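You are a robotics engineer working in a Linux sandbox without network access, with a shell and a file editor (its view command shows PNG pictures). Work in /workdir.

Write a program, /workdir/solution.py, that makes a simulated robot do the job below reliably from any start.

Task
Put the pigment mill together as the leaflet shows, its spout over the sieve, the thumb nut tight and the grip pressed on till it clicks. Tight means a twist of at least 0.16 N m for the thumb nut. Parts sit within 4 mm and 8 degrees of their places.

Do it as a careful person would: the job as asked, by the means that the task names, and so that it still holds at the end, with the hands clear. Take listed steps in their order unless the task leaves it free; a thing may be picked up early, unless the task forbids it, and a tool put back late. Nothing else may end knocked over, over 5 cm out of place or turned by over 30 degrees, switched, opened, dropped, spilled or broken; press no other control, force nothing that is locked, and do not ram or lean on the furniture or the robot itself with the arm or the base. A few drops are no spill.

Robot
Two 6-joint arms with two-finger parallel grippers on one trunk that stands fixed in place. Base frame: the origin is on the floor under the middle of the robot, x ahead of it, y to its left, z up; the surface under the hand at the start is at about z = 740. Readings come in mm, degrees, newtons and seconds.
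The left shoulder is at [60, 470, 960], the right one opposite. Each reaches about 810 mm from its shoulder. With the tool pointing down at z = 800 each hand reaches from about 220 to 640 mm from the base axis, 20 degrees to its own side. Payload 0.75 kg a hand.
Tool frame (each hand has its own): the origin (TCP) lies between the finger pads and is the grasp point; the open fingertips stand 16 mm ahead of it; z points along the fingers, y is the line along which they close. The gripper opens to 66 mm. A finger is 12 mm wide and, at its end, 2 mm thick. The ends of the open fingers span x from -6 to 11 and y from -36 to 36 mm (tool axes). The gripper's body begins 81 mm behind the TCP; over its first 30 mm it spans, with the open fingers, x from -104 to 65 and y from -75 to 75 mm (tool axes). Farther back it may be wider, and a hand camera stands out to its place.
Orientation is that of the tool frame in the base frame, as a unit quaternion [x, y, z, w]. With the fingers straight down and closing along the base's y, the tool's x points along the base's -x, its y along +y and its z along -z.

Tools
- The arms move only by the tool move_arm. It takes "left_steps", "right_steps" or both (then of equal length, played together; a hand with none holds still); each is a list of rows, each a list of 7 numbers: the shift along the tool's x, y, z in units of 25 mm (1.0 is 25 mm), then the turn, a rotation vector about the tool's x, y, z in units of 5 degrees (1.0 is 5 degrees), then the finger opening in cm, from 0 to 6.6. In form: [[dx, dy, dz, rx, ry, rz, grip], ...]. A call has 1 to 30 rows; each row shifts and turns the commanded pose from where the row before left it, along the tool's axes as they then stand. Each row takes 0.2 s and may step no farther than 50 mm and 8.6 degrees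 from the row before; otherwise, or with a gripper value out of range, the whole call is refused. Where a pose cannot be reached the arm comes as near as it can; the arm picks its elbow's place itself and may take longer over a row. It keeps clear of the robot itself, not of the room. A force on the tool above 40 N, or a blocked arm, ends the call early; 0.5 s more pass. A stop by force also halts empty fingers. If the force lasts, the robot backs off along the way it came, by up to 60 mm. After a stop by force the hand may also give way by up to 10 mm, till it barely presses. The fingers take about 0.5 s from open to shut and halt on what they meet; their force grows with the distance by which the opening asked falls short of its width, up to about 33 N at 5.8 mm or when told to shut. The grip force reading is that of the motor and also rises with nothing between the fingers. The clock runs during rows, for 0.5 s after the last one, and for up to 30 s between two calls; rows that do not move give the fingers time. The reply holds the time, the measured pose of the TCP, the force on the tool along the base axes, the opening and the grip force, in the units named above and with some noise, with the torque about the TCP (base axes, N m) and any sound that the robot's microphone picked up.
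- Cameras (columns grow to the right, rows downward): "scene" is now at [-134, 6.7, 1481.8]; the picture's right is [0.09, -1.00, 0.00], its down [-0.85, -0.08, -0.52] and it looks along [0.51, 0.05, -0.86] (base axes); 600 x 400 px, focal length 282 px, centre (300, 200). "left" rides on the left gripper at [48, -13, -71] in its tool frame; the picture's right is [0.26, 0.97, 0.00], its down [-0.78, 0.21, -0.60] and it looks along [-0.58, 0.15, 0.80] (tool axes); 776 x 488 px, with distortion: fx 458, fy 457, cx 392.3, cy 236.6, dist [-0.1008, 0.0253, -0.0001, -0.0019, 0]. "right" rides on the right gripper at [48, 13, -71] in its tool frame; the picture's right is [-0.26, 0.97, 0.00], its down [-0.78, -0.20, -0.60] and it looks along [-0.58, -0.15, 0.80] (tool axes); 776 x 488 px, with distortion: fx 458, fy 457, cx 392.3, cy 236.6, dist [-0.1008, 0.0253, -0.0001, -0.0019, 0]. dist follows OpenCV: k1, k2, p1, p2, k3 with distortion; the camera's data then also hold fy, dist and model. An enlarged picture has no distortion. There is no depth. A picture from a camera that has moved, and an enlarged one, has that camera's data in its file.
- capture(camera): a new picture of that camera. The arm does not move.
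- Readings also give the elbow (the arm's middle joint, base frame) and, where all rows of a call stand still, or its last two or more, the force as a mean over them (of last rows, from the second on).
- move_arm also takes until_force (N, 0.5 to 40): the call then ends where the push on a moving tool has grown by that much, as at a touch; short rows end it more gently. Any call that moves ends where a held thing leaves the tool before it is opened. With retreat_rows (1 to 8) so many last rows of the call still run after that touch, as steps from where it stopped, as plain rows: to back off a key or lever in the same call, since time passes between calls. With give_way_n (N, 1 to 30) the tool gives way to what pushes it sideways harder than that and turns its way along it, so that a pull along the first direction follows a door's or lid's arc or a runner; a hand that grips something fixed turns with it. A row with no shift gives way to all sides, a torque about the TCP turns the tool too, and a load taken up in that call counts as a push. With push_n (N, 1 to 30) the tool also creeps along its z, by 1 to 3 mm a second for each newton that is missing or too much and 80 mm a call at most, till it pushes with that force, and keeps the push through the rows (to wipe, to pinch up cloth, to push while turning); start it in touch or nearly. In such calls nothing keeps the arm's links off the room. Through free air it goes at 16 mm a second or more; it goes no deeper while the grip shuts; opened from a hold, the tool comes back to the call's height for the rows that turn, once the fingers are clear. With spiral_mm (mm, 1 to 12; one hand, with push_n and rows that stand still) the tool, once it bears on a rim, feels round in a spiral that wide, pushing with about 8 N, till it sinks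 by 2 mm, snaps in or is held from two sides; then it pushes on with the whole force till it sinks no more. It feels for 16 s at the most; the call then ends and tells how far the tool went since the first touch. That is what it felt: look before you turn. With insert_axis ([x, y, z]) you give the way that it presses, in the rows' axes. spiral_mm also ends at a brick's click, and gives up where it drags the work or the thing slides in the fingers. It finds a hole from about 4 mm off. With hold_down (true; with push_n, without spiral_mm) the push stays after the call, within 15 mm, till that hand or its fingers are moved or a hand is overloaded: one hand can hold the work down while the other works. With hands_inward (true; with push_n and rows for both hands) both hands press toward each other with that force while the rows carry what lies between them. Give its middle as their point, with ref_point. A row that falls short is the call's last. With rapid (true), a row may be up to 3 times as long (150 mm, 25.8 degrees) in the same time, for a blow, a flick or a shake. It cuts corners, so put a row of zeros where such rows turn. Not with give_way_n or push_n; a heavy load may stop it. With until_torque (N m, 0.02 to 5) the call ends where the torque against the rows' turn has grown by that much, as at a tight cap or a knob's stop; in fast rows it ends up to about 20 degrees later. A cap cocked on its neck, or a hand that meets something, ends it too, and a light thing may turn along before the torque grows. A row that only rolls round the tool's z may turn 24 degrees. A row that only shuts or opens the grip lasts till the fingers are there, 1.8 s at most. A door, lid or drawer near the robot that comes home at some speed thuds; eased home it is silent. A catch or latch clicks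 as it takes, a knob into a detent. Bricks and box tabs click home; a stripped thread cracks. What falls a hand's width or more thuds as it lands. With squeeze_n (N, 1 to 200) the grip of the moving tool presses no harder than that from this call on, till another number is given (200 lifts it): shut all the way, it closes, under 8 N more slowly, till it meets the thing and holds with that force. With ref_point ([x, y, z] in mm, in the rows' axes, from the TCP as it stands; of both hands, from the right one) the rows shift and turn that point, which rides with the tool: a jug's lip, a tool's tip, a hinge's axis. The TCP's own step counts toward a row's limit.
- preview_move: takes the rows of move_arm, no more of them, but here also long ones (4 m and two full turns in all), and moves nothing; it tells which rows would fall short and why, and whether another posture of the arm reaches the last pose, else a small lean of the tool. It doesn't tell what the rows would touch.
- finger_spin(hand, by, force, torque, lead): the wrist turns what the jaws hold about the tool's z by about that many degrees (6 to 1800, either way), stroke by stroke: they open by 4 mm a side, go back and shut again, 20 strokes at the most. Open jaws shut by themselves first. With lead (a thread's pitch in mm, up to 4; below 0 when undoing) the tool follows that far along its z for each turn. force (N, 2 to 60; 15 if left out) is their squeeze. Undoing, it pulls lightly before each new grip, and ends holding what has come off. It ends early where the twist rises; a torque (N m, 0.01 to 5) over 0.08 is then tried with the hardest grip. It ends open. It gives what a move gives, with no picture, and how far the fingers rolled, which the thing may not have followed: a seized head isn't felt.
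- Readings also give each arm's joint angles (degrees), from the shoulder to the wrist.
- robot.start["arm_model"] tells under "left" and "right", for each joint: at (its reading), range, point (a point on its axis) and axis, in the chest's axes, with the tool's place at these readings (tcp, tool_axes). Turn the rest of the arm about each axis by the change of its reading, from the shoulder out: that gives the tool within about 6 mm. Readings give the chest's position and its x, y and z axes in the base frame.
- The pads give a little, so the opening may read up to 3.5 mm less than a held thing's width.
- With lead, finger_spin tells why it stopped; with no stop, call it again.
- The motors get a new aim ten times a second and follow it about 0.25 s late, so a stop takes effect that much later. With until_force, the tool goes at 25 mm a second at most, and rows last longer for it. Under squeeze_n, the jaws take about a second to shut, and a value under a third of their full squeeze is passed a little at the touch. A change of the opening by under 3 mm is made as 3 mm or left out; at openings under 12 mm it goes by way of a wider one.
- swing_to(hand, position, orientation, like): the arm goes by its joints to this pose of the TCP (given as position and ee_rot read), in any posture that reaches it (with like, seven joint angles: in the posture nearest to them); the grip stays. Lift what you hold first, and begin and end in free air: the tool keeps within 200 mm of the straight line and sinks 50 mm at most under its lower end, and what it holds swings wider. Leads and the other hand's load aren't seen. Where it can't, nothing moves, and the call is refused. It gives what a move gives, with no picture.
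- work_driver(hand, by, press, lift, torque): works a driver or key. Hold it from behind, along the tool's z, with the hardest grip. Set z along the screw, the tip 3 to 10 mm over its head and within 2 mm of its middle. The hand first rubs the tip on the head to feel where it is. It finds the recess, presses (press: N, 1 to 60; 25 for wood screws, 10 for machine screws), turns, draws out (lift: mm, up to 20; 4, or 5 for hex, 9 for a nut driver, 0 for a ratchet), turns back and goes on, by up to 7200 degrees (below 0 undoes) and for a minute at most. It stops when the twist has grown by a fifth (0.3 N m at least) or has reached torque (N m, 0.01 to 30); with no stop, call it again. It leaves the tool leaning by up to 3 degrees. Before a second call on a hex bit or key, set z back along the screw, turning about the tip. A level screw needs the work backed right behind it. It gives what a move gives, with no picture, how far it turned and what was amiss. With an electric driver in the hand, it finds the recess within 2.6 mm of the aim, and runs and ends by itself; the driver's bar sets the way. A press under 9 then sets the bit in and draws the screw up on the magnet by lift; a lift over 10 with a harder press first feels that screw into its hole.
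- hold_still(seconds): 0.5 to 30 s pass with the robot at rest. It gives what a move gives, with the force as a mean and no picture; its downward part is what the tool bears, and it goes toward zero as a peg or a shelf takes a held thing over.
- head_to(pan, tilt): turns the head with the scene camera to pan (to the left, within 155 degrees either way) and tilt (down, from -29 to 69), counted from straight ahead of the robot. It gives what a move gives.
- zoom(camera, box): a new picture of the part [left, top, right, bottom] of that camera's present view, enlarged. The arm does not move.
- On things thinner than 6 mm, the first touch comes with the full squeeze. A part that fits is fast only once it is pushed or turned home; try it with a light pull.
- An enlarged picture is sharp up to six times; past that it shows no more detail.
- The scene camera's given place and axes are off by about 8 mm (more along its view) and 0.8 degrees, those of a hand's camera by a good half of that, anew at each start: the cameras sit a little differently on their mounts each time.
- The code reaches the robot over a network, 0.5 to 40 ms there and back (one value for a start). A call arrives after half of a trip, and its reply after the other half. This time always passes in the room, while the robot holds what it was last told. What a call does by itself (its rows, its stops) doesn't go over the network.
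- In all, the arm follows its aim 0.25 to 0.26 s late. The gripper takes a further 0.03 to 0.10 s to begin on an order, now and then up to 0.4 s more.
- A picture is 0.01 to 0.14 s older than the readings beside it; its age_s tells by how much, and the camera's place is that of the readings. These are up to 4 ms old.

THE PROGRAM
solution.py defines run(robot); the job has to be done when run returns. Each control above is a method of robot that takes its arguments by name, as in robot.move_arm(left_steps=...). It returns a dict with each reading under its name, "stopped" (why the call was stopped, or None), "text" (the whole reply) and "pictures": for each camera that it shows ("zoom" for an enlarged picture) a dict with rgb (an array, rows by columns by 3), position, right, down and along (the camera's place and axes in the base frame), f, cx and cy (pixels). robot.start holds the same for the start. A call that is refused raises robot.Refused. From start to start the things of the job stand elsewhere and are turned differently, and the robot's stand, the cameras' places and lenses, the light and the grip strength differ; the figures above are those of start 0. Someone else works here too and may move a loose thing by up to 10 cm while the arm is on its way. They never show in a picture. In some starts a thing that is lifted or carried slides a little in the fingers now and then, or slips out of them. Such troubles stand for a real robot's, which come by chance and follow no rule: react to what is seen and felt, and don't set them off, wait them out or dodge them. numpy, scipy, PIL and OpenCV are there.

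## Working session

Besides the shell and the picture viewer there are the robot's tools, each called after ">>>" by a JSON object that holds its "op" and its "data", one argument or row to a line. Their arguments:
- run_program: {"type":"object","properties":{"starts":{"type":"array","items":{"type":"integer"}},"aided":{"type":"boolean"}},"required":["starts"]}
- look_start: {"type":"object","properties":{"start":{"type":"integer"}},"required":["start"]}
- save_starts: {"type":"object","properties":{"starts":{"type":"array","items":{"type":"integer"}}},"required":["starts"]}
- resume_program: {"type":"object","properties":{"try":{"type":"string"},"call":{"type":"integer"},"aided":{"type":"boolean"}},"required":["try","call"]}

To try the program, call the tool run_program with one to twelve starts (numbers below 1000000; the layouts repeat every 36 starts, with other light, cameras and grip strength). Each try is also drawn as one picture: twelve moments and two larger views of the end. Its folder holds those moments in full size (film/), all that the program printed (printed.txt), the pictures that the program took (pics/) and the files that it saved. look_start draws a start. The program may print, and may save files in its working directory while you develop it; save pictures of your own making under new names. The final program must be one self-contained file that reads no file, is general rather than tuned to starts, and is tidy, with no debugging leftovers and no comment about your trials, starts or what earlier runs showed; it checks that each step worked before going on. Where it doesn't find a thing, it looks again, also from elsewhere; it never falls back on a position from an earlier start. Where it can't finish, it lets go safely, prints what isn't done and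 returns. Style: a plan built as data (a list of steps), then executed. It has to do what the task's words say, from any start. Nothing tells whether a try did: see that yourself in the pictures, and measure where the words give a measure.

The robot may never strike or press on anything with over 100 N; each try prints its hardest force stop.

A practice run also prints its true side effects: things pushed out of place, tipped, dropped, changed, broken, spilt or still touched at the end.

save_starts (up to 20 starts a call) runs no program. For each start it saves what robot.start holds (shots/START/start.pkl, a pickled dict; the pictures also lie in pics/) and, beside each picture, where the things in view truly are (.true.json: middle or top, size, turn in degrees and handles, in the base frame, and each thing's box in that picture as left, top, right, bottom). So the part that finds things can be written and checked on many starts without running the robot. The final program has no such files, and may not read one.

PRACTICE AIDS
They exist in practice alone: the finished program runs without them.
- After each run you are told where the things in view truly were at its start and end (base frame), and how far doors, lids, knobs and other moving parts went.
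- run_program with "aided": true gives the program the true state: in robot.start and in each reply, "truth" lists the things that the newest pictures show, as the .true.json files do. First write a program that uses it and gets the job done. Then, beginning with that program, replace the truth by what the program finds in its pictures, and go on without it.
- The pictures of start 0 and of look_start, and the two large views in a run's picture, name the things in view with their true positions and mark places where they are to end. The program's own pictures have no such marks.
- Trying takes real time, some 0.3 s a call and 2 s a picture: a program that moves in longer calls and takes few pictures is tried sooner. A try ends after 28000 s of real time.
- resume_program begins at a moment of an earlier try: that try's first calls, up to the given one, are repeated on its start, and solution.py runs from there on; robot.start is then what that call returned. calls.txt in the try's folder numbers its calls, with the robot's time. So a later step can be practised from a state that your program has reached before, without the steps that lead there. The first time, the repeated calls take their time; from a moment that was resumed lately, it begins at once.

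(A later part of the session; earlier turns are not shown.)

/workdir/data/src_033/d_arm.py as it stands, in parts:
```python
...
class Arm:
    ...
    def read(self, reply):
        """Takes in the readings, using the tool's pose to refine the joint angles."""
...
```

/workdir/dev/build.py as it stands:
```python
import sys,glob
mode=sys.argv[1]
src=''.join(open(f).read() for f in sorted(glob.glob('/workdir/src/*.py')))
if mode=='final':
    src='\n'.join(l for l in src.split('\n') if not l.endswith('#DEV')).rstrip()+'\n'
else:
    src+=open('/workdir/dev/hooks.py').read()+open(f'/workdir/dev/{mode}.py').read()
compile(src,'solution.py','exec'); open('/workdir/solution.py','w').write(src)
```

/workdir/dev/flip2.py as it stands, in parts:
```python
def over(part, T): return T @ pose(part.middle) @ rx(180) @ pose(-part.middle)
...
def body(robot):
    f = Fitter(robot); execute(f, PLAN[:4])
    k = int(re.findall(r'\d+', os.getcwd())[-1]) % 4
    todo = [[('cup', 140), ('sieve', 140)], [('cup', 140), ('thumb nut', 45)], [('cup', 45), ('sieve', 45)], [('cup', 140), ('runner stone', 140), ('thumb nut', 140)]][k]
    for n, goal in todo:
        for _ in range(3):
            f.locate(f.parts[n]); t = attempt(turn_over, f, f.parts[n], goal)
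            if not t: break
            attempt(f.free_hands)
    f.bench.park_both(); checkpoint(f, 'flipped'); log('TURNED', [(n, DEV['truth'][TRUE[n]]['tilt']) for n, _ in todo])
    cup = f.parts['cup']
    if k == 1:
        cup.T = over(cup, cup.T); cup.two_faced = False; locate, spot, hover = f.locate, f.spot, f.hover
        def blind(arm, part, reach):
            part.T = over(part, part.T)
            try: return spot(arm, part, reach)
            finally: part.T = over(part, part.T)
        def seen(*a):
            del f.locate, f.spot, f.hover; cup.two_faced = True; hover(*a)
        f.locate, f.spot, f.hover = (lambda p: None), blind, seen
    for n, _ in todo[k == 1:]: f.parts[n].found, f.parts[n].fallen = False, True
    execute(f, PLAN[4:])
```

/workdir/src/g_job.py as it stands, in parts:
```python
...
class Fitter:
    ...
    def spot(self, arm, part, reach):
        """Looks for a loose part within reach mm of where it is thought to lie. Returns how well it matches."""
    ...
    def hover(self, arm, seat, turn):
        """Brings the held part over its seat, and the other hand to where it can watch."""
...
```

```bash
cd /workdir && python3 - <<'E'
s=open('dev/flip2.py').read()
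a=s.index("    if k == 1:"); b=s.index("    for n, _ in todo[k == 1:]")
new='''    if k == 1:
        cup.T = over(cup, cup.T); cup.two_faced = False; locate, spot, hover = Fitter.locate, Fitter.spot, Fitter.hover
        def blind(s, arm, part, reach):
            part.T = over(part, part.T)
            try: return spot(s, arm, part, reach)
            finally: part.T = over(part, part.T)
        def seen(*a):
            Fitter.locate, Fitter.spot, Fitter.hover = locate, spot, hover; cup.two_faced = True; hover(*a)
        Fitter.locate, Fitter.spot, Fitter.hover = (lambda s, p: None), blind, seen
'''
open('dev/flip2.py','w').write(s[:a]+new+s[b:])
E
python3 dev/build.py flip2 && for s in 200 202 203 212 214 215; do echo == $s; grep -E "TURNED|TROUBLE|way up" runs/035_start$s/log.txt | cut -c1-170; done
```

```text
== 200
[113 163s 306] way up cup [ 0.27  0.57  1.    0.22  0.62 -1.  ]
[115 165s 312] way up cup [ 0.26  0.56  1.    0.25  0.62 -1.  ]
[128 196s 354] way up cup [ 0.36  0.72  1.    0.1   0.4  -1.  ]
[130 198s 358] way up cup [ 0.4   0.79  1.    0.15  0.45 -1.  ]
[177 281s 471] way up sieve [ 0.5   0.84  1.    0.16  0.46 -1.  ]
[179 284s 475] way up sieve [ 0.48  0.82  1.    0.15  0.45 -1.  ]
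[191 313s 510] TURNED [('cup', 180), ('sieve', 180)]
[208 332s 543] way up cup [ 0.29  0.67  1.    0.13  0.43 -1.  ]
[210 334s 547] way up cup [ 0.24  0.61  1.    0.14  0.44 -1.  ]
[225 371s 590] way up cup [ 0.24  0.54  1.    0.28  0.66 -1.  ]
[227 373s 593] way up cup [ 0.25  0.62 -1.    0.26  0.56  1.  ]
[227 373s 593] TROUBLE place (<<run_path>.Fitter object at 0x7f6cdb1be270>, 'cup') it is not clear how the cup lies 
[249 392s 616] way up cup [ 0.32  0.62  1.    0.32  0.71 -1.  ]
[251 394s 620] way up cup [ 0.29  0.59  1.    0.18  0.53 -1.  ]
[276 429s 677] way up cup [ 0.34  0.64  1.    0.29  0.67 -1.  ]
[298 455s 705] way up sieve [ 0.55  0.85  1.    0.1   0.41 -1.  ]
[300 457s 709] way up sieve [ 0.5   0.84  1.    0.07  0.38 -1.  ]
[315 494s 757] way up sieve [ 0.55  0.89  1.    0.28  0.58 -1.  ]
[317 496s 762] way up sieve [ 0.54  0.86  1.    0.29  0.59 -1.  ]
[833 1210s 2068] way up grip [ 0.55  0.85  1.    0.    0.3  -0.99]
[835 1212s 2070] way up grip [ 0.55  0.85  1.    0.01  0.32 -0.99]
== 202
[114 132s 226] way up grip [ 0.5   0.82  1.    0.03  0.33 -1.  ]
[116 134s 231] way up grip [ 0.53  0.83  1.    0.01  0.31 -1.  ]
[196 265s 429] TURNED [('cup', 90), ('sieve', 97)]
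[213 280s 464] way up cup [ 0.27  0.58  1.    0.27  0.67 -1.  ]
[215 282s 469] way up cup [ 0.25  0.64 -1.    0.28  0.58  1.  ]
[215 282s 469] TROUBLE place (<<run_path>.Fitter object at 0x7f1608fba270>, 'cup') it is not clear how the cup lies 
[237 306s 503] way up cup [ 0.29  0.59  1.    0.27  0.67 -1.  ]
[239 309s 508] way up cup [ 0.28  0.58  1.    0.16  0.5  -1.  ]
[265 344s 563] way up cup [ 0.34  0.64  1.    0.3   0.68 -1.  ]
[286 365s 586] way up sieve [ 0.52  0.86  1.    0.3   0.6  -1.  ]
[288 368s 589] way up sieve [ 0.52  0.84  1.    0.26  0.56 -1.  ]
[423 579s 1042] way up bed stone [ 0.41  0.72  1.    0.25  0.64 -1.  ]
[812 1156s 2090] way up grip [ 0.57  0.88  1.    0.07  0.37 -1.  ]
[814 1158s 2093] way up grip [ 0.58  0.89  1.    0.04  0.34 -1.  ]
== 203
[114 134s 233] way up cup [ 0.32  0.62  1.    0.24  0.62 -1.  ]
[116 136s 239] way up cup [ 0.23  0.53  1.    0.23  0.6  -1.  ]
[131 176s 291] way up cup [ 0.23  0.59  1.    0.14  0.44 -1.  ]
[133 178s 294] way up cup [ 0.25  0.62  1.    0.12  0.42 -1.  ]
[163 223s 356] way up runner stone [ 0.08  0.38  0.99  0.1   0.41 -0.98]
[163 223s 356] TROUBLE turn_over (<<run_path>.Fitter object at 0x7f864e1b6270>, <<run_path>.Part object at 0x7f863d588a50>, 140) the runner stone is not where it was 
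[199 278s 439] way up runner stone [ 0.43  0.88  1.    0.37  0.68 -1.  ]
[201 281s 443] way up runner stone [ 0.45  0.86  1.    0.36  0.66 -1.  ]
[205 288s 452] TROUBLE turn_over (<<run_path>.Fitter object at 0x7f864e1b6270>, <<run_path>.Part object at 0x7f863d588a50>, 140) the left arm was stopped: stopped in row 
[227 308s 481] way up runner stone [ 0.34  0.87  1.    0.27  0.57 -1.  ]
[229 311s 485] way up runner stone [ 0.3   0.81  1.    0.23  0.53 -1.  ]
[233 318s 493] TROUBLE turn_over (<<run_path>.Fitter object at 0x7f864e1b6270>, <<run_path>.Part object at 0x7f863d588a50>, 140) the left arm was stopped: stopped in row 
[272 380s 565] way up thumb nut [ 0.3   0.6   1.    0.13  0.44 -1.  ]
[274 382s 568] way up thumb nut [ 0.39  0.69  1.    0.1   0.41 -1.  ]
[287 413s 602] TURNED [('cup', 180), ('runner stone', 90), ('thumb nut', 180)]
[304 428s 628] way up cup [ 0.38  0.75  1.    0.16  0.46 -1.  ]
[306 431s 632] way up cup [ 0.4   0.79  1.    0.2   0.5  -1.  ]
[320 470s 680] way up cup [ 0.46  0.76  1.    0.35  0.72 -1.  ]
[322 473s 684] way up cup [ 0.44  0.74  1.    0.27  0.64 -1.  ]
[350 514s 755] way up cup [ 0.58  0.89  1.    0.24  0.64 -1.  ]
[378 551s 799] TROUBLE place (<<run_path>.Fitter object at 0x7f864e1b6270>, 'sieve') the right arm was stopped: stopped in row 8 (right hand): the held thing left the too
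[400 572s 828] way up sieve [ 0.61  0.91  1.    0.35  0.67 -0.99]
[402 574s 832] way up sieve [ 0.61  0.91  1.    0.33  0.66 -1.  ]
[504 697s 1135] way up bed stone [ 0.4   0.7   1.    0.29  0.74 -1.  ]
[506 700s 1139] way up bed stone [ 0.35  0.65  1.    0.25  0.71 -1.  ]
[556 769s 1243] way up runner stone [ 0.52  0.82  1.    0.27  0.63 -1.  ]
[558 772s 1247] way up runner stone [ 0.54  0.84  1.    0.31  0.68 -1.  ]
[709 960s 1569] way up thumb nut [ 0.46  0.76  1.    0.18  0.55 -1.  ]
[711 962s 1573] way up thumb nut [ 0.45  0.75  1.    0.2   0.6  -1.  ]
[725 996s 1618] way up thumb nut [ 0.33  0.66  1.    0.08  0.38 -1.  ]
[727 999s 1622] way up thumb nut [ 0.36  0.7   1.    0.09  0.39 -1.  ]
[953 1350s 2291] way up grip [ 0.62  0.93  1.    0.07  0.37 -1.  ]
[955 1352s 2294] way up grip [ 0.62  0.92  1.    0.05  0.36 -1.  ]
[959 1360s 2304] TROUBLE press_on (<<run_path>.Fitter object at 0x7f864e1b6270>, 'grip') the right arm was stopped: stopped in row 9 (right hand): the held thing left the
[981 1376s 2325] way up grip [ 0.59  0.89  1.    0.02  0.32 -0.99]
[983 1378s 2328] way up grip [ 0.49  0.79  1.    0.01  0.32 -0.99]
== 212
[101 173s 278] way up cup [ 0.3   0.71  1.    0.2   0.5  -1.  ]
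[103 175s 284] way up cup [ 0.26  0.63  1.    0.14  0.44 -1.  ]
[145 259s 392] way up sieve [ 0.46  0.76  0.99  0.18  0.49 -0.99]
[147 262s 396] way up sieve [ 0.37  0.68  1.    0.12  0.42 -1.  ]
[159 289s 431] TURNED [('cup', 180), ('sieve', 180)]
[170 307s 467] way up cup [ 0.38  0.77  1.    0.19  0.49 -1.  ]
[172 309s 471] way up cup [ 0.21  0.6   1.    0.07  0.37 -1.  ]
[185 343s 518] way up cup [ 0.44  0.74  1.    0.33  0.69 -1.  ]
[187 346s 523] way up cup [ 0.48  0.78  1.    0.26  0.63 -1.  ]
[214 380s 576] way up cup [ 0.56  0.86  1.    0.25  0.64 -1.  ]
[229 406s 604] way up sieve [ 0.41  0.71  1.    0.23  0.55 -1.  ]
[231 409s 608] way up sieve [ 0.38  0.69  1.    0.21  0.52 -1.  ]
[246 448s 657] way up sieve [ 0.48  0.82  1.    0.23  0.53 -1.  ]
[248 451s 661] way up sieve [ 0.51  0.81  1.    0.2   0.5  -1.  ]
[527 831s 1336] way up thumb nut [ 0.4   0.75  1.    0.1   0.4  -1.  ]
[732 1167s 1982] way up grip [ 0.59  0.91  1.    0.05  0.35 -1.  ]
[734 1169s 1984] way up grip [ 0.59  0.9   1.    0.04  0.34 -1.  ]
== 214
[93 152s 266] way up cup [ 0.24  0.54  1.    0.23  0.61 -1.  ]
[95 155s 272] way up cup [ 0.21  0.51  1.    0.24  0.61 -1.  ]
[135 235s 383] TURNED [('cup', 90), ('sieve', 90)]
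[146 251s 409] way up cup [ 0.47  0.77  1.    0.3   0.67 -1.  ]
[148 253s 415] way up cup [ 0.48  0.78  1.    0.27  0.62 -1.  ]
[174 288s 472] way up cup [ 0.55  0.85  1.    0.24  0.64 -1.  ]
[188 314s 501] way up sieve [ 0.5   0.84  1.    0.23  0.53 -1.  ]
[190 317s 507] way up sieve [ 0.52  0.83  1.    0.19  0.49 -1.  ]
[343 548s 838] way up runner stone [ 0.43  0.74  1.   -0.02  0.26 -1.  ]
[649 1055s 1741] way up grip [ 0.49  0.8   1.   -0.03  0.27 -1.  ]
[651 1057s 1745] way up grip [ 0.44  0.75  1.   -0.05  0.25 -1.  ]
== 215
[85 137s 244] way up cup [ 0.37  0.67  1.    0.24  0.61 -1.  ]
[87 140s 249] way up cup [ 0.19  0.57 -1.    0.19  0.49  1.  ]
[103 177s 302] way up cup [ 0.41  0.8   1.    0.23  0.53 -1.  ]
[105 180s 306] way up cup [ 0.34  0.73  1.    0.17  0.47 -1.  ]
[146 259s 413] way up runner stone [ 0.41  0.88  1.    0.4   0.7  -1.  ]
[148 262s 417] way up runner stone [ 0.42  0.84  1.    0.37  0.67 -1.  ]
[189 338s 511] way up thumb nut [ 0.4   0.7   1.    0.23  0.61 -1.  ]
[191 340s 514] way up thumb nut [ 0.31  0.61  1.    0.2   0.57 -1.  ]
[206 371s 546] TURNED [('cup', 180), ('runner stone', 180), ('thumb nut', 180)]
[217 392s 576] way up cup [ 0.41  0.8   1.    0.2   0.5  -1.  ]
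[219 394s 580] way up cup [ 0.3   0.67  1.    0.14  0.44 -1.  ]
[235 430s 620] way up cup [ 0.26  0.56  1.    0.3   0.67 -1.  ]
[237 433s 624] way up cup [ 0.24  0.6  -1.    0.21  0.51  1.  ]
[237 433s 624] TROUBLE place (<<run_path>.Fitter object at 0x7f2dc99b6270>, 'cup') it is not clear how the cup lies 
[252 451s 642] way up cup [ 0.27  0.57  1.    0.3   0.67 -1.  ]
[254 454s 646] way up cup [ 0.27  0.57  1.    0.16  0.5  -1.  ]
[279 486s 700] way up cup [ 0.32  0.62  1.    0.28  0.64 -1.  ]
[432 692s 1014] way up runner stone [ 0.35  0.91  1.    0.26  0.56 -1.  ]
[434 695s 1018] way up runner stone [ 0.34  0.89  1.    0.29  0.59 -1.  ]
[450 733s 1066] way up runner stone [ 0.56  0.86  0.99  0.32  0.78 -0.99]
[452 735s 1070] way up runner stone [ 0.53  0.83  1.    0.34  0.76 -1.  ]
[622 992s 1513] way up thumb nut [ 0.4   0.7   1.    0.22  0.59 -1.  ]
[624 994s 1516] way up thumb nut [ 0.35  0.66  1.    0.17  0.57 -1.  ]
[639 1030s 1559] way up thumb nut [ 0.33  0.68  1.    0.12  0.42 -1.  ]
[641 1032s 1563] way up thumb nut [ 0.34  0.67  1.    0.09  0.39 -1.  ]
[826 1347s 2132] way up grip [ 0.53  0.83  1.    0.05  0.35 -1.  ]
[828 1349s 2135] way up grip [ 0.47  0.77  1.    0.08  0.38 -1.  ]
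[844 1385s 2172] way up grip [ 0.48  0.82  1.    0.18  0.48 -0.99]
[846 1387s 2174] way up grip [ 0.41  0.72  1.    0.04  0.34 -1.  ]
```

```bash
cd /workdir && sed -n 275,390p src/g_job.py
```

```text
    def measure(self, arm, part, rough=False):
        """Takes a picture with each camera to find where the part is. Returns how well it matches."""
        target = part.world[:3, 3] - 20 * UP
        views = [arm.look(), self.bench.other(arm).close_up(target, 85), self.lookout.close_up(target)]
        dev_case(self, arm, part, views, rough)  #DEV
        start = [(frame, frame.T) for frame in (*(hand.tool for hand in self.arms), part, self.bench.stand)]
        scores = self.fit_all(arm, part, views, rough)
        if scores[0] < 0.45 and not rough:
            for frame, T in start:
                frame.T = T
            scores = self.fit_all(arm, part, views, rough=True)
        return max(scores)

    def fit_all(self, arm, part, views, rough):
        """Fits the part, the mill and both hands to the pictures of the working hand, the watching hand and the head.

        Returns how well the part matches in the first two."""
        bench, watcher = self.bench, self.bench.other(arm)
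        seated = [other for other in self.parts.values() if other.seated and other is not part]
        for other in seated:
            bench.set_seated(other)
        things, mill = bench.solids(), [bench.stand] + seated
        pairs = [(view, body) for body in [part] + mill for view in views]
        before = [frame.T for frame in (arm.tool, watcher.tool, part, bench.stand)]  #DEV
        if rough:
            if arm.held is part:
                self.see_in_hand(arm, views[0])
            fit([(views[1], body) for body in mill], {watcher.tool: (3, 0.5)}, things, (22, 15, 10, 6), spacing=9)
            frames, results = (arm.tool, watcher.tool, part), []
            start = [frame.T for frame in frames]
            for step in [np.zeros(3), *scan(pairs, arm.tool, things, (8, 8, 4), 2)]:
                arm.tool.T, watcher.tool.T, part.T = pose(step) @ start[0], start[1], start[2]
                scores = fit(pairs, {arm.tool: (2, 0.4), watcher.tool: (1, 0.2), part: (0.7, 1.0)}, things, (12, 7, 4), spacing=9)
                results.append((sum(score * count for score, count in scores) - 0.1 * norm(gap(start[0], arm.tool.T)[:3]) ** 2,
                                [frame.T for frame in frames]))
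                DEV.setdefault('starts', []).append((step, results[-1][0], gap(start[0], arm.tool.T)))  #DEV
            arm.tool.T, watcher.tool.T, part.T = max(results, key=lambda result: result[0])[1]
        spreads = {other: (other.play[0],) * 2 + (0.25, 0.3, 0.3, other.play[1]) for other in seated}
        spreads.update({arm.tool: (1.0, 0.2), watcher.tool: (1.5, 0.3), part: (1.0, 1.5), bench.stand: (0.3, 0.3, 0.01, 0.01, 0.01, 0.1)})
        scores = fit(pairs, spreads, things, (8, 5, 3, 2))
        for view in views: dev_draw('measure ' + part.name, view, [part] + mill, things, (np.array(scores)[:6, 0], *[gap(T, f.T) for T, f in zip(before, (arm.tool, watcher.tool, part, bench.stand))]) if view is views[0] else '')  #DEV
        for hand in self.arms:
            hand.set_trim(hand.tool.T)
        return scores[0][0], scores[1][0]

    def align(self, arm, height, within):
        """Brings the held part over its seat, at this height, by what both cameras see."""
        part = arm.held
        for attempt in range(4):
            believed = part.world
            if self.measure(arm, part, rough=attempt == 0) < 0.35:
                raise Trouble(f"the {part.name} is not seen in the hand")
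            goal = part.nearest(lifted(self.bench.seat(part), height))
            miss, surprise = gap(part.world, goal), gap(believed, part.world)
            log(' align', miss, 'surprise', surprise, dev_truth(self, part))  #DEV
            if norm(miss[:2]) < within and abs(miss[2]) < 3.5 and norm(miss[3:]) < 1.5:
                return
            arm.settle(goal @ inv(part.T), within, tries=2, step=5)
            if norm(surprise[:3]) < within / 2 and norm(miss[:3]) < 6:
                return

    def stir(self, arm, target, radius, turn):
        """Leads the held part round the target in a spiral, turning it to and fro, so that it finds its way in."""
        t = np.linspace(0, 1, 20)
        size = np.minimum(np.minimum(0.35 + t, 6 * (1 - t)), 1)
        tools = [target @ shift(*(s * radius * np.array([np.cos(a), np.sin(a)]))) @ rz(s * turn * np.sin(0.7 * a)) @ inv(arm.held.T)
                 for s, a in zip(size, 6 * np.pi * t)]
        arm.follow(arm.joints_for(np.array(tools)), learn=False)

    def lower(self, arm, floor, radius):
        """Lowers the held part till it is floor mm above its seat, gently where the fit gets tight, stirring it if it stalls.

        Returns the height that it got to."""
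        part, stalls = arm.held, 0
        target = part.nearest(self.bench.seat(part))

        def height():
            return part.world[2, 3] - target[2, 3]

        while height() > floor + 1.2 and stalls < 3:
            start = height()
            aim = max(floor - 2.5, min(part.entry, start) - 4.5 - stalls if start > part.entry - 5 else start - 20)
            arm.line(lifted(target, aim) @ inv(part.T), step=4, rest=0, learn=False)
            log('  lower', round(aim, 1), gap(lifted(target, aim), part.world))  #DEV
            if height() > max(aim + 3, floor + 1.2):
                self.stir(arm, lifted(target, aim), radius * (1 + 0.5 * stalls), 2 + stalls if part.symmetry else 0)
                log('  stirred', gap(lifted(target, aim), part.world))  #DEV
            stalls = stalls + 1 if height() > start - 1.5 else 0
        return height()

    def put_down(self, arm, target):
        part = arm.held
        self.bench.reach(arm, lifted(target, LIFT) @ inv(part.T))
        self.see_in_hand(arm)
        arm.settle(lifted(part.nearest(target), 7) @ inv(part.T), within=1.5, tries=2)
        arm.line(lifted(part.nearest(target), -3) @ inv(part.T), step=3, rest=0, learn=False)
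        self.release(arm)
        part.T = part.nearest(pose((*part.T[:2, 3], target[2, 3]), target[:3, :3]))
        self.withdraw(arm)

    def hover(self, arm, seat, turn):
        """Brings the held part over its seat, and the other hand to where it can watch."""
        part = arm.held
        tools = [lifted(seat, rise) @ inv(part.T) for rise in (part.entry, part.clear + 25, 0)]
        self.bench.reach(arm, lifted(seat, part.clear + 18) @ inv(part.T))
        last = seat @ rz(turn) @ inv(part.T)
        self.watch(arm, lifted(seat, part.entry)[:3, 3], tools + [last, last @ shift(z=-BACK_OFF)])
        if part.clear > part.entry:
            self.align(arm, part.clear + 10, 2.5)
            arm.line(lifted(part.nearest(self.bench.seat(part)), part.entry + 7) @ inv(part.T), step=7)

    def thread_on(self, arm, floor=0.0):
        """Lowers the held part onto its seat, or to this height above it."""
        part = arm.held
        for radius in (1.5, 2, 2.5, 2.5):
            self.align(arm, part.entry + 5, 1.2)
```

>>> {"op": "run_program", "data": {
  "starts": [201,213,205],
  "aided": true
}}

```text
start 201: the program ran to its end; ended at 503 s after 321 calls; force stops 0; side effects: mill cup is still touched; picture: runs/036_start201/film.png
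truly, at the start (base frame, mm): china cup middle [339.0, -226.0, 769.0], turned -166.0 degrees; brass sieve middle [329.0, 60.0, 762.0], turned 107.0 degrees; copper pan middle [610.0, 415.0, 761.0], turned -15.0 degrees; grey bed stone middle [374.0, 390.0, 768.0], turned -90.0 degrees; red runner stone middle [400.0, 285.0, 769.0], turned -18.0 degrees; crank arm middle [539.0, -203.0, 780.0], turned -90.0 degrees; brass collar middle [374.0, 190.0, 759.0], turned -1.0 degrees; thumb nut middle [446.0, -88.0, 760.0], turned 14.0 degrees; wooden grip middle [481.0, -333.0, 765.0], turned 144.0 degrees; mill stand middle [474.0, 50.0, 835.0], turned -90.0 degrees; mill work board middle [444.0, 55.0, 751.0], turned -90.0 degrees
truly, at the end (base frame, mm): china cup middle [483.0, 11.0, 817.0], turned 143.0 degrees; brass sieve middle [329.0, 60.0, 762.0], turned 107.0 degrees; copper pan middle [610.0, 415.0, 761.0], turned -15.0 degrees; grey bed stone middle [374.0, 390.0, 768.0], turned -90.0 degrees; red runner stone middle [400.0, 285.0, 769.0], turned -18.0 degrees; brass collar middle [374.0, 190.0, 759.0], turned -1.0 degrees; thumb nut middle [435.0, -113.0, 767.0], turned -179.0 degrees; wooden grip middle [352.0, -22.0, 765.0], turned 63.0 degrees; mill stand middle [474.0, 51.0, 835.0], turned -90.0 degrees; mill work board middle [444.0, 55.0, 751.0], turned -90.0 degrees; mill leaflet middle [731.0, 64.0, 873.0], turned -93.0 degrees
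The mill is put together.
Could not put the cup into the ring: the cup does not go on.
Not done: put the cup into the ring; put the sieve on the cup; put the pan on the post, its spout over the sieve; put the bed stone on the post; put the runner stone on the bed stone; put the crank on the runner stone; put the collar on the crank; screw the thumb nut tight; press the grip on till it clicks; take the hands away.

start 213: the program ran to its end; ended at 1479 s after 920 calls; force stops 0; side effects: none; picture: runs/036_start213/film.png
truly, at the start (base frame, mm): china cup middle [447.0, -121.0, 769.0], turned 168.0 degrees; brass sieve middle [356.0, 223.0, 762.0], turned -126.0 degrees; copper pan middle [585.0, 480.0, 763.0], turned 166.0 degrees; grey bed stone middle [417.0, 406.0, 768.0], turned -169.0 degrees; red runner stone middle [405.0, 317.0, 769.0], turned -107.0 degrees; crank arm middle [539.0, -103.0, 780.0], turned -90.0 degrees; brass collar middle [513.0, 368.0, 759.0], turned 125.0 degrees; thumb nut middle [401.0, -14.0, 760.0], turned -171.0 degrees; wooden grip middle [454.0, -290.0, 753.0], turned 137.0 degrees; mill stand middle [474.0, 150.0, 835.0], turned -90.0 degrees; mill work board middle [444.0, 155.0, 751.0], turned -90.0 degrees; mill leaflet middle [735.0, 168.0, 873.0], turned -86.0 degrees
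truly, at the end (base frame, mm): china cup middle [475.0, 102.0, 781.0], turned -94.0 degrees; brass sieve middle [474.0, 102.0, 801.0], turned 160.0 degrees; copper pan middle [475.0, 177.0, 833.0], turned -90.0 degrees; grey bed stone middle [474.0, 189.0, 843.0], turned 180.0 degrees; red runner stone middle [473.0, 190.0, 876.0], turned -90.0 degrees; crank arm middle [473.0, 206.0, 901.0], turned -91.0 degrees; brass collar middle [474.0, 189.0, 902.0], turned 4.0 degrees; thumb nut middle [474.0, 190.0, 917.0], turned 98.0 degrees; wooden grip middle [474.0, 268.0, 920.0], turned -19.0 degrees
The mill is put together.
Could not put the cup into the ring: the cup is upside down.
Could not put the cup into the ring: no free way for the left arm.
The mill is put together.

start 205: the program ran to its end; ended at 596 s after 418 calls; force stops 0; side effects: none; picture: runs/036_start205/film.png
truly, at the start (base frame, mm): china cup middle [283.0, -427.0, 765.0], turned -120.0 degrees; brass sieve middle [295.0, -313.0, 762.0], turned -146.0 degrees; copper pan middle [558.0, 307.0, 763.0], turned 117.0 degrees; grey bed stone middle [551.0, 132.0, 768.0], turned 102.0 degrees; red runner stone middle [405.0, 109.0, 769.0], turned 141.0 degrees; crank arm middle [539.0, -303.0, 780.0], turned -90.0 degrees; brass collar middle [448.0, 180.0, 759.0], turned 6.0 degrees; thumb nut middle [378.0, -417.0, 760.0], turned 134.0 degrees; wooden grip middle [421.0, -284.0, 765.0], turned 52.0 degrees; mill stand middle [474.0, -50.0, 835.0], turned -90.0 degrees; mill work board middle [444.0, -45.0, 751.0], turned -90.0 degrees; blue work t-shirt middle [482.0, 503.0, 784.0], its own corners (two of the hem, then the upper outer ends) [[576.0,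 511.0, 744.0], [471.0, 484.0, 742.0], [563.0, 631.0, 752.0], [551.0, 443.0, 741.0]], the middle of its top edge [372.0, 534.0, 744.0], 12% lying open
truly, at the end (base frame, mm): china cup middle [473.0, -98.0, 781.0], turned -120.0 degrees; brass sieve middle [295.0, -313.0, 762.0], turned -146.0 degrees; copper pan middle [558.0, 307.0, 763.0], turned 117.0 degrees; grey bed stone middle [551.0, 132.0, 768.0], turned 102.0 degrees; red runner stone middle [405.0, 109.0, 769.0], turned 141.0 degrees; crank arm middle [539.0, -303.0, 780.0], turned -90.0 degrees; brass collar middle [448.0, 180.0, 759.0], turned 6.0 degrees; thumb nut middle [327.0, 86.0, 767.0], turned -179.0 degrees; wooden grip middle [426.0, -287.0, 765.0], turned -28.0 degrees; blue work t-shirt middle [482.0, 503.0, 784.0], its own corners (two of the hem, then the upper outer ends) [[576.0, 511.0, 744.0], [471.0, 484.0, 742.0], [563.0, 631.0, 752.0], [551.0, 443.0, 741.0]], the middle of its top edge [372.0, 534.0, 744.0], 12% lying open
The mill is put together.
Could not put the cup into the ring: the cup is upside down.
Could not put the cup into the ring: it is not clear how the cup lies.
Could not put the cup into the ring: the fingers missed the cup.
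Could not put the cup into the ring: the fingers missed the cup.
Could not put the cup into the ring: the fingers missed the cup.
Could not put the cup into the ring: the fingers missed the cup.
Could not put the cup into the ring: the fingers missed the cup.
Could not put the cup into the ring: the fingers missed the cup.
Could not put the cup into the ring: the fingers missed the cup.
Not done: put the cup into the ring; put the sieve on the cup; put the pan on the post, its spout over the sieve; put the bed stone on the post; put the runner stone on the bed stone; put the crank on the runner stone; put the collar on the crank; screw the thumb nut tight; press the grip on till it clicks; take the hands away.
```

```bash
cd /workdir && awk '/TURNED/{p=1} p' runs/036_start201/log.txt | grep -vE "lower|stirred|confirm" | cut -c1-230 | head -60
```

```text
[216 346s 470] TURNED [('cup', 180), ('thumb nut', 90)]
[216 346s 475] route cup 0.72 [(0.72, 'right')] [[353.0, -107.0, 752.0], [479.0, -1.0, 764.0]]
[216 346s 475]  grasp right z [-0.13  0.48 -0.87] -> [ 0.13  0.48 -0.87] q [ 38.02  34.12 104.2   50.44  40.69  81.46] [ 41.77  52.37  64.02  28.06  42.68 135.97] skew 0.0
[218 355s 482] #37 spot cup 0.83 [0.11 0.51 0.23 0.5  0.11 0.  ]
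[218 355s 482]    true [ 191. -125.   17.] yaw -96 tilt 180 | mine [ 193.28 -125.62   17.03] yaw 104.7 tilt 179.5
[220 357s 485] #38 spot cup 0.84 [ 0.05 -0.04  0.21 -1.24 -1.54 -0.01]
[220 357s 485]    true [ 191. -125.   17.] yaw -96 tilt 180 | mine [ 193.68 -125.12   17.24] yaw 104.7 tilt 178.4
[221 359s 486]   settle [ 0.3   0.64  0.49  0.01 -0.17 -0.08]
[222 360s 488] width 48.6
[224 362s 492] #39 hand cup 0.47 [ 2.69 -0.56 -1.79  1.94  2.08  0.95]
[225 368s 498] watch 5.07 hidden 0.5 sight [ 0.36 -0.9  -0.24] dist 330.0
[229 374s 509] #40 hand cup 0.45 [ 0.65 -0.9   0.51  1.81  1.71  0.44]
[229 374s 509] #41 measure cup [0.47 0.37 0.41 0.76 0.62 0.72] [ 1.48  2.52 -1.25 -0.09  0.36  0.22] [ 0.42 -1.07 -0.78 -0.22 -0.2  -0.02] [-0.07 -0.62  0.17  1.32  0.09  0.09] [ 0.01 -0.01 -0.   -0.   -0.    0.03]
[229 374s 509]  align [ -1.31  -2.96 -11.08  -0.3   -1.67  -0.  ] surprise [ 0.73  2.67 -1.46  0.29  1.52  0.76] true [85.  2. 49.] yaw -126 tilt 179 | mine [85.43  1.81 50.07] yaw 75.6 tilt 1.7
[230 378s 513]   settle [-0.31 -1.93 -3.51  0.06  0.58 -0.54]
[231 379s 514]   settle [ 1.06 -1.04  0.96  0.03 -0.23  0.38]
[234 379s 516] #44 measure cup [0.47 0.23 0.4  0.75 0.59 0.73] [ 0.01 -0.21  0.33  0.1  -0.01 -0.06] [ 0.16 -0.13  0.38  0.07 -0.03 -0.01] [ 0.35 -0.62  0.23  1.06  0.85  0.61] [-0.06 -0.01 -0.    0.   -0.   -0.  ]
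[234 379s 516]  align [ 1.52 -1.41  0.7  -1.22 -1.17 -0.  ] surprise [-0.46  0.39  0.26  1.25  0.94 -0.06] true [87. -1. 37.] yaw -126 tilt 177 | mine [87.24 -1.17 38.29] yaw 75.1 tilt 1.7
[235 380s 518]   settle [-0.36 -1.9  -1.98 -0.3   0.04  0.17]
[236 381s 519]   settle [-0.6  -0.42 -1.26  0.09  0.34 -0.08]
[239 381s 521] #47 measure cup [0.48 0.31 0.25 0.65 0.59 0.71] [-0.68 -0.24 -1.52 -0.19 -0.02  0.02] [-0.15  0.17 -0.15  0.04  0.03 -0.06] [-0.33  1.38 -0.39 -2.39 -0.97 -1.3 ] [ 0.09  0.02 -0.    0.   -0.    0.05]
[239 381s 522]  align [-1.09  0.76 -0.05  1.93  2.74  0.  ] surprise [ 0.52 -1.12 -1.21 -1.84 -2.4   0.01] true [88.  1. 39.] yaw -126 tilt 175 | mine [88.5   0.28 39.02] yaw 75.2 tilt 3.3
[240 383s 523]   settle [-0.24 -1.46  0.13 -0.01 -0.12  0.33]
[241 384s 525]   settle [-0.84  0.06 -1.01 -0.12 -0.15  0.12]
[244 384s 527] #50 measure cup [0.47 0.32 0.41 0.54 0.57 0.71] [-1.04 -0.06 -0.63 -0.16 -0.2  -0.03] [ 0.18 -0.83  0.22  0.09  0.06  0.07] [-0.22 -0.27 -0.13  0.48 -0.52  0.24] [-0.06 -0.   -0.    0.    0.   -0.02]
[244 384s 527]  align [ 0.42  0.31 -0.39  0.4  -0.61 -0.  ] surprise [-1.29 -0.3  -0.63 -0.52  0.46 -0.03] true [88.  1. 40.] yaw -126 tilt 179 | mine [88.49 -0.24 39.39] yaw 75.0 tilt 0.7
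[248 386s 532] #53 hand cup 0.47 [ 0.97  0.07  0.43 -0.01  2.14 -0.25]
[248 386s 532] #54 measure cup [0.47 0.35 0.3  0.66 0.62 0.72] [ 2.02  0.3   3.95 -0.19 -0.03  0.28] [ 0.32 -1.05  0.12  0.   -0.03  0.09] [ 0.77  0.18  0.35 -0.22  1.72 -0.38] [ 0.06  0.03 -0.    0.    0.    0.03]
[248 386s 532] height 0.24432512769078585 (np.float64(4.71899271582714), np.float64(1.5201108512502648))
[252 389s 542] #57 hand cup 0.48 [ 0.25 -7.37 -1.18 13.8  -0.55  6.68]
[252 389s 542] #58 measure cup [0.48 0.19 0.34 0.71 0.55 0.72] [ 0.58 -0.41 -0.07 -0.03  0.2  -0.05] [ 0.27  0.17  0.02 -0.01  0.01 -0.04] [-0.12 -7.36 -1.35 13.86 -1.37  6.55] [ 0.01 -0.01 -0.    0.   -0.    0.02]
[252 389s 542]  align [  5.97  -0.56  -4.86  -4.03 -14.79  -0.  ] surprise [-6.83  0.82  0.79  2.67 15.33  0.7 ] true [89.  0. 40.] yaw -126 tilt 179 | mine [88.91 -1.69 43.26] yaw 76.0 tilt 15.3
[253 394s 547]   settle [-0.06  0.39 -0.53 -0.3  -0.06  0.02]
[256 394s 549] #61 measure cup [0.5  0.24 0.21 0.84 0.58 0.71] [-0.25  1.   -1.19  0.05  0.03  0.03] [-0.22  0.52 -0.14 -0.01 -0.02  0.  ] [ 0.64 -0.32  0.09  0.45  1.24  0.68] [-0.01 -0.02 -0.   -0.   -0.    0.02]
[256 394s 549]  align [ 0.45 -1.45  0.51 -1.8  -0.45 -0.  ] surprise [-0.46  1.7  -1.07  1.49  0.39  0.03] true [89.  3. 37.] yaw -127 tilt 164 | mine [87.37 -0.31 38.48] yaw 75.9 tilt 1.9
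[257 395s 551]   settle [ 0.07 -0.24  0.83 -0.27  0.14 -0.08]
[260 395s 554] #64 measure cup [0.5  0.21 0.22 0.8  0.6  0.72] [ 0.02 -0.07 -0.01  0.03  0.03 -0.  ] [ 0.43 -0.22 -0.03  0.02  0.01 -0.1 ] [ 0.42 -0.31 -0.01  0.53  0.72  0.53] [-0.01  0.02 -0.   -0.   -0.    0.04]
[260 395s 554]  align [ 0.31 -0.72  0.73 -1.22 -0.38 -0.  ] surprise [-0.24  0.4   0.08  0.95  0.52  0.  ] true [89.  3. 37.] yaw -127 tilt 163 | mine [87.94 -0.2  38.26] yaw 75.9 tilt 1.3
[269 413s 600] #67 hand cup 0.48 [-3.89  0.54 -2.54 -0.43 -5.74 -0.89]
[269 413s 601] #68 measure cup [0.47 0.13 0.29 0.67 0.61 0.7 ] [-0.07 -0.04  0.1   0.05 -0.2  -0.12] [-0.26 -0.7   0.19 -0.01  0.08  0.19] [-4.44  0.46 -3.11  0.02 -7.22 -1.21] [ 0.07  0.17 -0.   -0.    0.    0.01]
[269 413s 601] height 8.160299249874924 (np.float64(9.711899822248135), np.float64(5.981192776629058))
[273 417s 612] #71 hand cup 0.49 [ 0.22  0.23  0.4  -0.94  0.55  0.41]
[273 417s 612] #72 measure cup [0.49 0.18 0.3  0.68 0.59 0.72] [-0.11 -0.52 -0.25  0.33 -0.09  0.01] [ 0.15  0.57 -0.14 -0.05 -0.05 -0.12] [ 0.55 -0.04  0.49 -0.56  1.18  0.91] [ 0.01  0.01 -0.    0.   -0.    0.03]
[273 417s 612]  align [-3.23  1.22 -1.87  4.12  0.15  0.  ] surprise [ 0.13  0.28 -0.43  1.73 -0.55 -0.6 ] true [88.  7. 39.] yaw -123 tilt 163 | mine [88.33  3.19 40.82] yaw 73.5 tilt 4.1
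[274 421s 617]   settle [-0.19 -1.47 -0.3  -0.37  0.    0.25]
[275 422s 618]   settle [-0.21 -0.45 -0.8   0.    0.09  0.09]
[286 446s 678] #75 hand cup 0.47 [-3.86 -0.19 -3.11  0.75 -7.46 -0.17]
[286 446s 678] #76 measure cup [0.47 0.19 0.33 0.75 0.61 0.69] [-0.33  0.92  0.07 -0.27 -0.1   0.07] [-0.39 -0.15  0.06  0.03  0.05  0.17] [-4.06  0.16 -3.07  0.2  -7.72 -0.68] [ 0.16  0.22  0.   -0.   -0.    0.03]
[286 446s 678] height 9.119478491569907 (np.float64(9.740775689335416), np.float64(6.771897871049251))
[290 449s 687] #79 hand cup 0.48 [ 0.4  -0.44  0.14  0.4   0.54  0.99]
[290 449s 687] #80 measure cup [0.48 0.21 0.3  0.76 0.59 0.7 ] [ 0.64 -0.49  0.5   0.12  0.1   0.01] [ 0.35  0.2  -0.13  0.   -0.02 -0.13] [ 0.6  -0.66  0.06  0.78  0.73  1.4 ] [ 0.02  0.03 -0.   -0.   -0.    0.04]
[290 449s 687]  align [-1.45 -2.17 -3.25  5.   -2.38 -0.  ] surprise [ 0.08  0.27  0.54  1.44  1.17 -0.46] true [82.  7. 40.] yaw -123 tilt 160 | mine [84.69  2.17 42.17] yaw 70.9 tilt 5.5
[291 453s 691]   settle [ 0.56 -1.34 -0.9   0.18  0.08 -0.15]
[292 454s 692]   settle [-0.17 -0.67 -1.22  0.12  0.1  -0.11]
[295 454s 694] #83 measure cup [0.44 0.26 0.35 0.66 0.6  0.7 ] [-0.37 -0.17 -0.15  0.11  0.03  0.05] [ 0.02 -0.37  0.07  0.02 -0.01  0.02] [-0.14 -0.13 -0.22  0.22 -0.35  0.02] [-0.03 -0.05 -0.   -0.   -0.   -0.01]
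[295 454s 695] #86 hand cup 0.45 [-0.24  0.1  -0.04 -0.31 -0.36 -0.2 ]
[295 454s 696] #87 measure cup [0.44 0.26 0.36 0.66 0.59 0.7 ] [-0.31 -0.21 -0.19  0.17  0.06  0.09] [-0.21 -0.46  0.09  0.02  0.    0.11] [-0.22 -0.14 -0.32  0.2  -0.65  0.1 ] [-0.04 -0.05 -0.   -0.   -0.    0.01]
[295 454s 697]  align [ 0.38 -0.23 -1.09  0.47 -0.37 -0.  ] surprise [-0.61 -0.44 -0.13 -0.35  0.47 -0.08] true [85.  5. 39.] yaw -124 tilt 156 | mine [87.93 -0.27 40.09] yaw 70.9 tilt 0.6
[306 479s 754] #90 hand cup 0.48 [ 5.28  0.42  3.27 -1.9   9.53  0.99]
[306 479s 754] #91 measure cup [0.49 0.24 0.23 0.66 0.6  0.71] [-0.18  0.36  0.01  0.23  0.08 -0.03] [-0.13 -0.04  0.03 -0.01 -0.02 -0.01] [ 5.23  0.68  3.43 -2.39  9.6   0.67] [ 0.13  0.21  0.   -0.   -0.    0.02]
```

```bash
cd /workdir && awk '/upside down/{p=1} p' runs/036_start205/log.txt | grep -vE "lower|stirred|confirm" | cut -c1-230 | head -50
```

```text
[200 302s 425] TROUBLE place (<<run_path>.Fitter object at 0x7f72795ba270>, 'cup') the cup is upside down 
[207 321s 441] CHECKPOINT trouble207 207
[219 321s 448] find thumb nut 0.4 [331.19  91.98 768.23] 90.0 
[219 321s 450] route cup 7.42 [(2.21, 'right'), (1.2, 'right')] [[481.0, -92.0, 799.0], [370.0, -87.0, 777.0], [481.0, -91.0, 764.0]]
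[219 321s 450]  grasp right z [ 0.75  0.22 -0.63] -> [-0.53  0.3  -0.79] q [  51.37   41.34  101.66 -106.44   28.5   136.35] [39.7  49.57 75.93 36.12 73.64 56.26] skew 0.0
[222 333s 460] way up cup [ 0.27  0.62  1.    0.15  0.46 -1.  ]
[222 333s 460] #59 spot cup 0.62 [-1.46  0.41 -0.37 -0.66 -1.71 -0.  ]
[222 333s 460]    true [88. -1. 29.] yaw -30 tilt 180 | mine [89.07 -2.11 30.09] yaw -150.3 tilt 179.8
[224 335s 464] way up cup [ 0.26  0.56 -1.    0.19  0.53  1.  ]
[224 335s 464] #60 spot cup 0.53 [   0.71    0.07   -0.66   -1.47    0.45 -120.52]
[224 335s 464]    true [88. -1. 29.] yaw -30 tilt 180 | mine [89.08 -1.85 29.43] yaw 89.2 tilt 178.6
[224 335s 464] TROUBLE place (<<run_path>.Fitter object at 0x7f72795ba270>, 'cup') it is not clear how the cup lies 
[230 348s 474] CHECKPOINT trouble230 230
[242 348s 482] find thumb nut 0.42 [331.19  91.98 768.23] 90.0 
[242 348s 484] route cup 7.31 [(2.11, 'right'), (1.2, 'right')] [[480.0, -91.0, 798.0], [370.0, -87.0, 777.0], [481.0, -91.0, 764.0]]
[242 348s 484]  grasp right z [ 0.75  0.2  -0.63] -> [-0.53  0.3  -0.79] q [  51.82   41.67  101.11 -103.99   29.38  133.97] [39.71 49.57 75.94 36.12 73.63 56.26] skew 0.0
[245 362s 495] way up cup [ 0.26  0.6   1.    0.14  0.44 -1.  ]
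[245 362s 495] #62 spot cup 0.6 [-0.65  0.19  0.59  0.22 -1.56  0.  ]
[245 362s 495]    true [88. -1. 29.] yaw -30 tilt 180 | mine [88.82 -2.03 30.01] yaw 89.2 tilt 179.8
[247 364s 498] way up cup [ 0.21  0.51 -1.    0.17  0.5   1.  ]
[247 364s 498] #63 spot cup 0.5 [ 0.73 -0.26 -0.15 -0.25  0.78 -0.  ]
[247 364s 498]    true [88. -1. 29.] yaw -30 tilt 180 | mine [89.16 -1.54 29.86] yaw 89.2 tilt 179.3
[248 366s 500]   settle [ 1.13 -1.11 -1.05 -0.1   0.18 -0.12]
[249 368s 503]   settle [ 0.14 -0.51 -0.9  -0.1   0.12 -0.1 ]
[250 369s 506] width 59.2
[250 369s 506] TROUBLE place (<<run_path>.Fitter object at 0x7f72795ba270>, 'cup') the fingers missed the cup 
[257 382s 519] CHECKPOINT trouble257 257
[269 382s 525] find thumb nut 0.39 [331.19  91.98 768.23] 90.0 
[269 382s 530] route cup 7.64 [(2.44, 'right'), (1.2, 'right')] [[480.0, -91.0, 799.0], [455.0, -212.0, 777.0], [482.0, -91.0, 764.0]]
[269 382s 530]  grasp right z [ 0.68  0.18 -0.72] -> [-0.35  0.61 -0.71] q [ 50.76  40.8   99.14 -86.55  24.73 -63.81] [  18.53   44.89   89.15   48.52   67.19 -126.79] skew 0.0
[272 397s 543] way up cup [ 0.33  0.7   1.    0.11  0.41 -1.  ]
[272 397s 543] #65 spot cup 0.7 [-0.16  0.87  0.84  0.75 -1.07  0.  ]
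[272 397s 543]    true [88. -1. 29.] yaw -30 tilt 180 | mine [87.99 -1.41 30.7 ] yaw 89.2 tilt 179.4
[274 400s 546] way up cup [ 0.39  0.78  1.    0.16  0.46 -1.  ]
[274 400s 546] #66 spot cup 0.78 [-0.42 -0.14 -0.24 -0.3   0.24  0.  ]
[274 400s 546]    true [88. -1. 29.] yaw -30 tilt 180 | mine [88.21 -1.9  30.46] yaw 89.2 tilt 179.8
[275 402s 549]   settle [ 0.37 -1.73 -1.67 -0.38  0.12 -0.18]
[276 404s 552]   settle [-1.22 -1.94 -1.57 -0.22  0.39  0.02]
[277 405s 556] width 59.2
[277 405s 556] TROUBLE place (<<run_path>.Fitter object at 0x7f72795ba270>, 'cup') the fingers missed the cup 
[284 418s 570] CHECKPOINT trouble284 284
[296 418s 578] find thumb nut 0.38 [331.19  91.98 768.23] 90.0 
[296 418s 583] route cup 7.89 [(2.69, 'right'), (1.2, 'right')] [[480.0, -91.0, 799.0], [370.0, -87.0, 777.0], [482.0, -90.0, 764.0]]
[296 418s 583]  grasp right z [ 0.77  0.21 -0.61] -> [-0.53  0.3  -0.79] q [  52.18   41.95  101.57 -107.35   30.91  137.46] [39.71 49.58 75.91 36.12 73.64 56.27] skew 0.0
[299 433s 595] way up cup [ 0.17  0.57  1.    0.21  0.51 -0.99]
[299 433s 595] #68 spot cup 0.57 [-0.24 -0.26 -0.53 -0.22  0.03 -0.  ]
[299 433s 595]    true [88. -1. 29.] yaw -30 tilt 180 | mine [88.75 -2.25 29.93] yaw 89.2 tilt 179.8
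[301 436s 600] way up cup [ 0.21  0.51 -1.    0.16  0.49  1.  ]
[301 436s 600] #69 spot cup 0.49 [ 0.93 -0.22  0.1  -0.31  0.75 -0.  ]
[301 436s 600]    true [88. -1. 29.] yaw -30 tilt 180 | mine [89.08 -1.55 30.03] yaw 89.2 tilt 179.3
```

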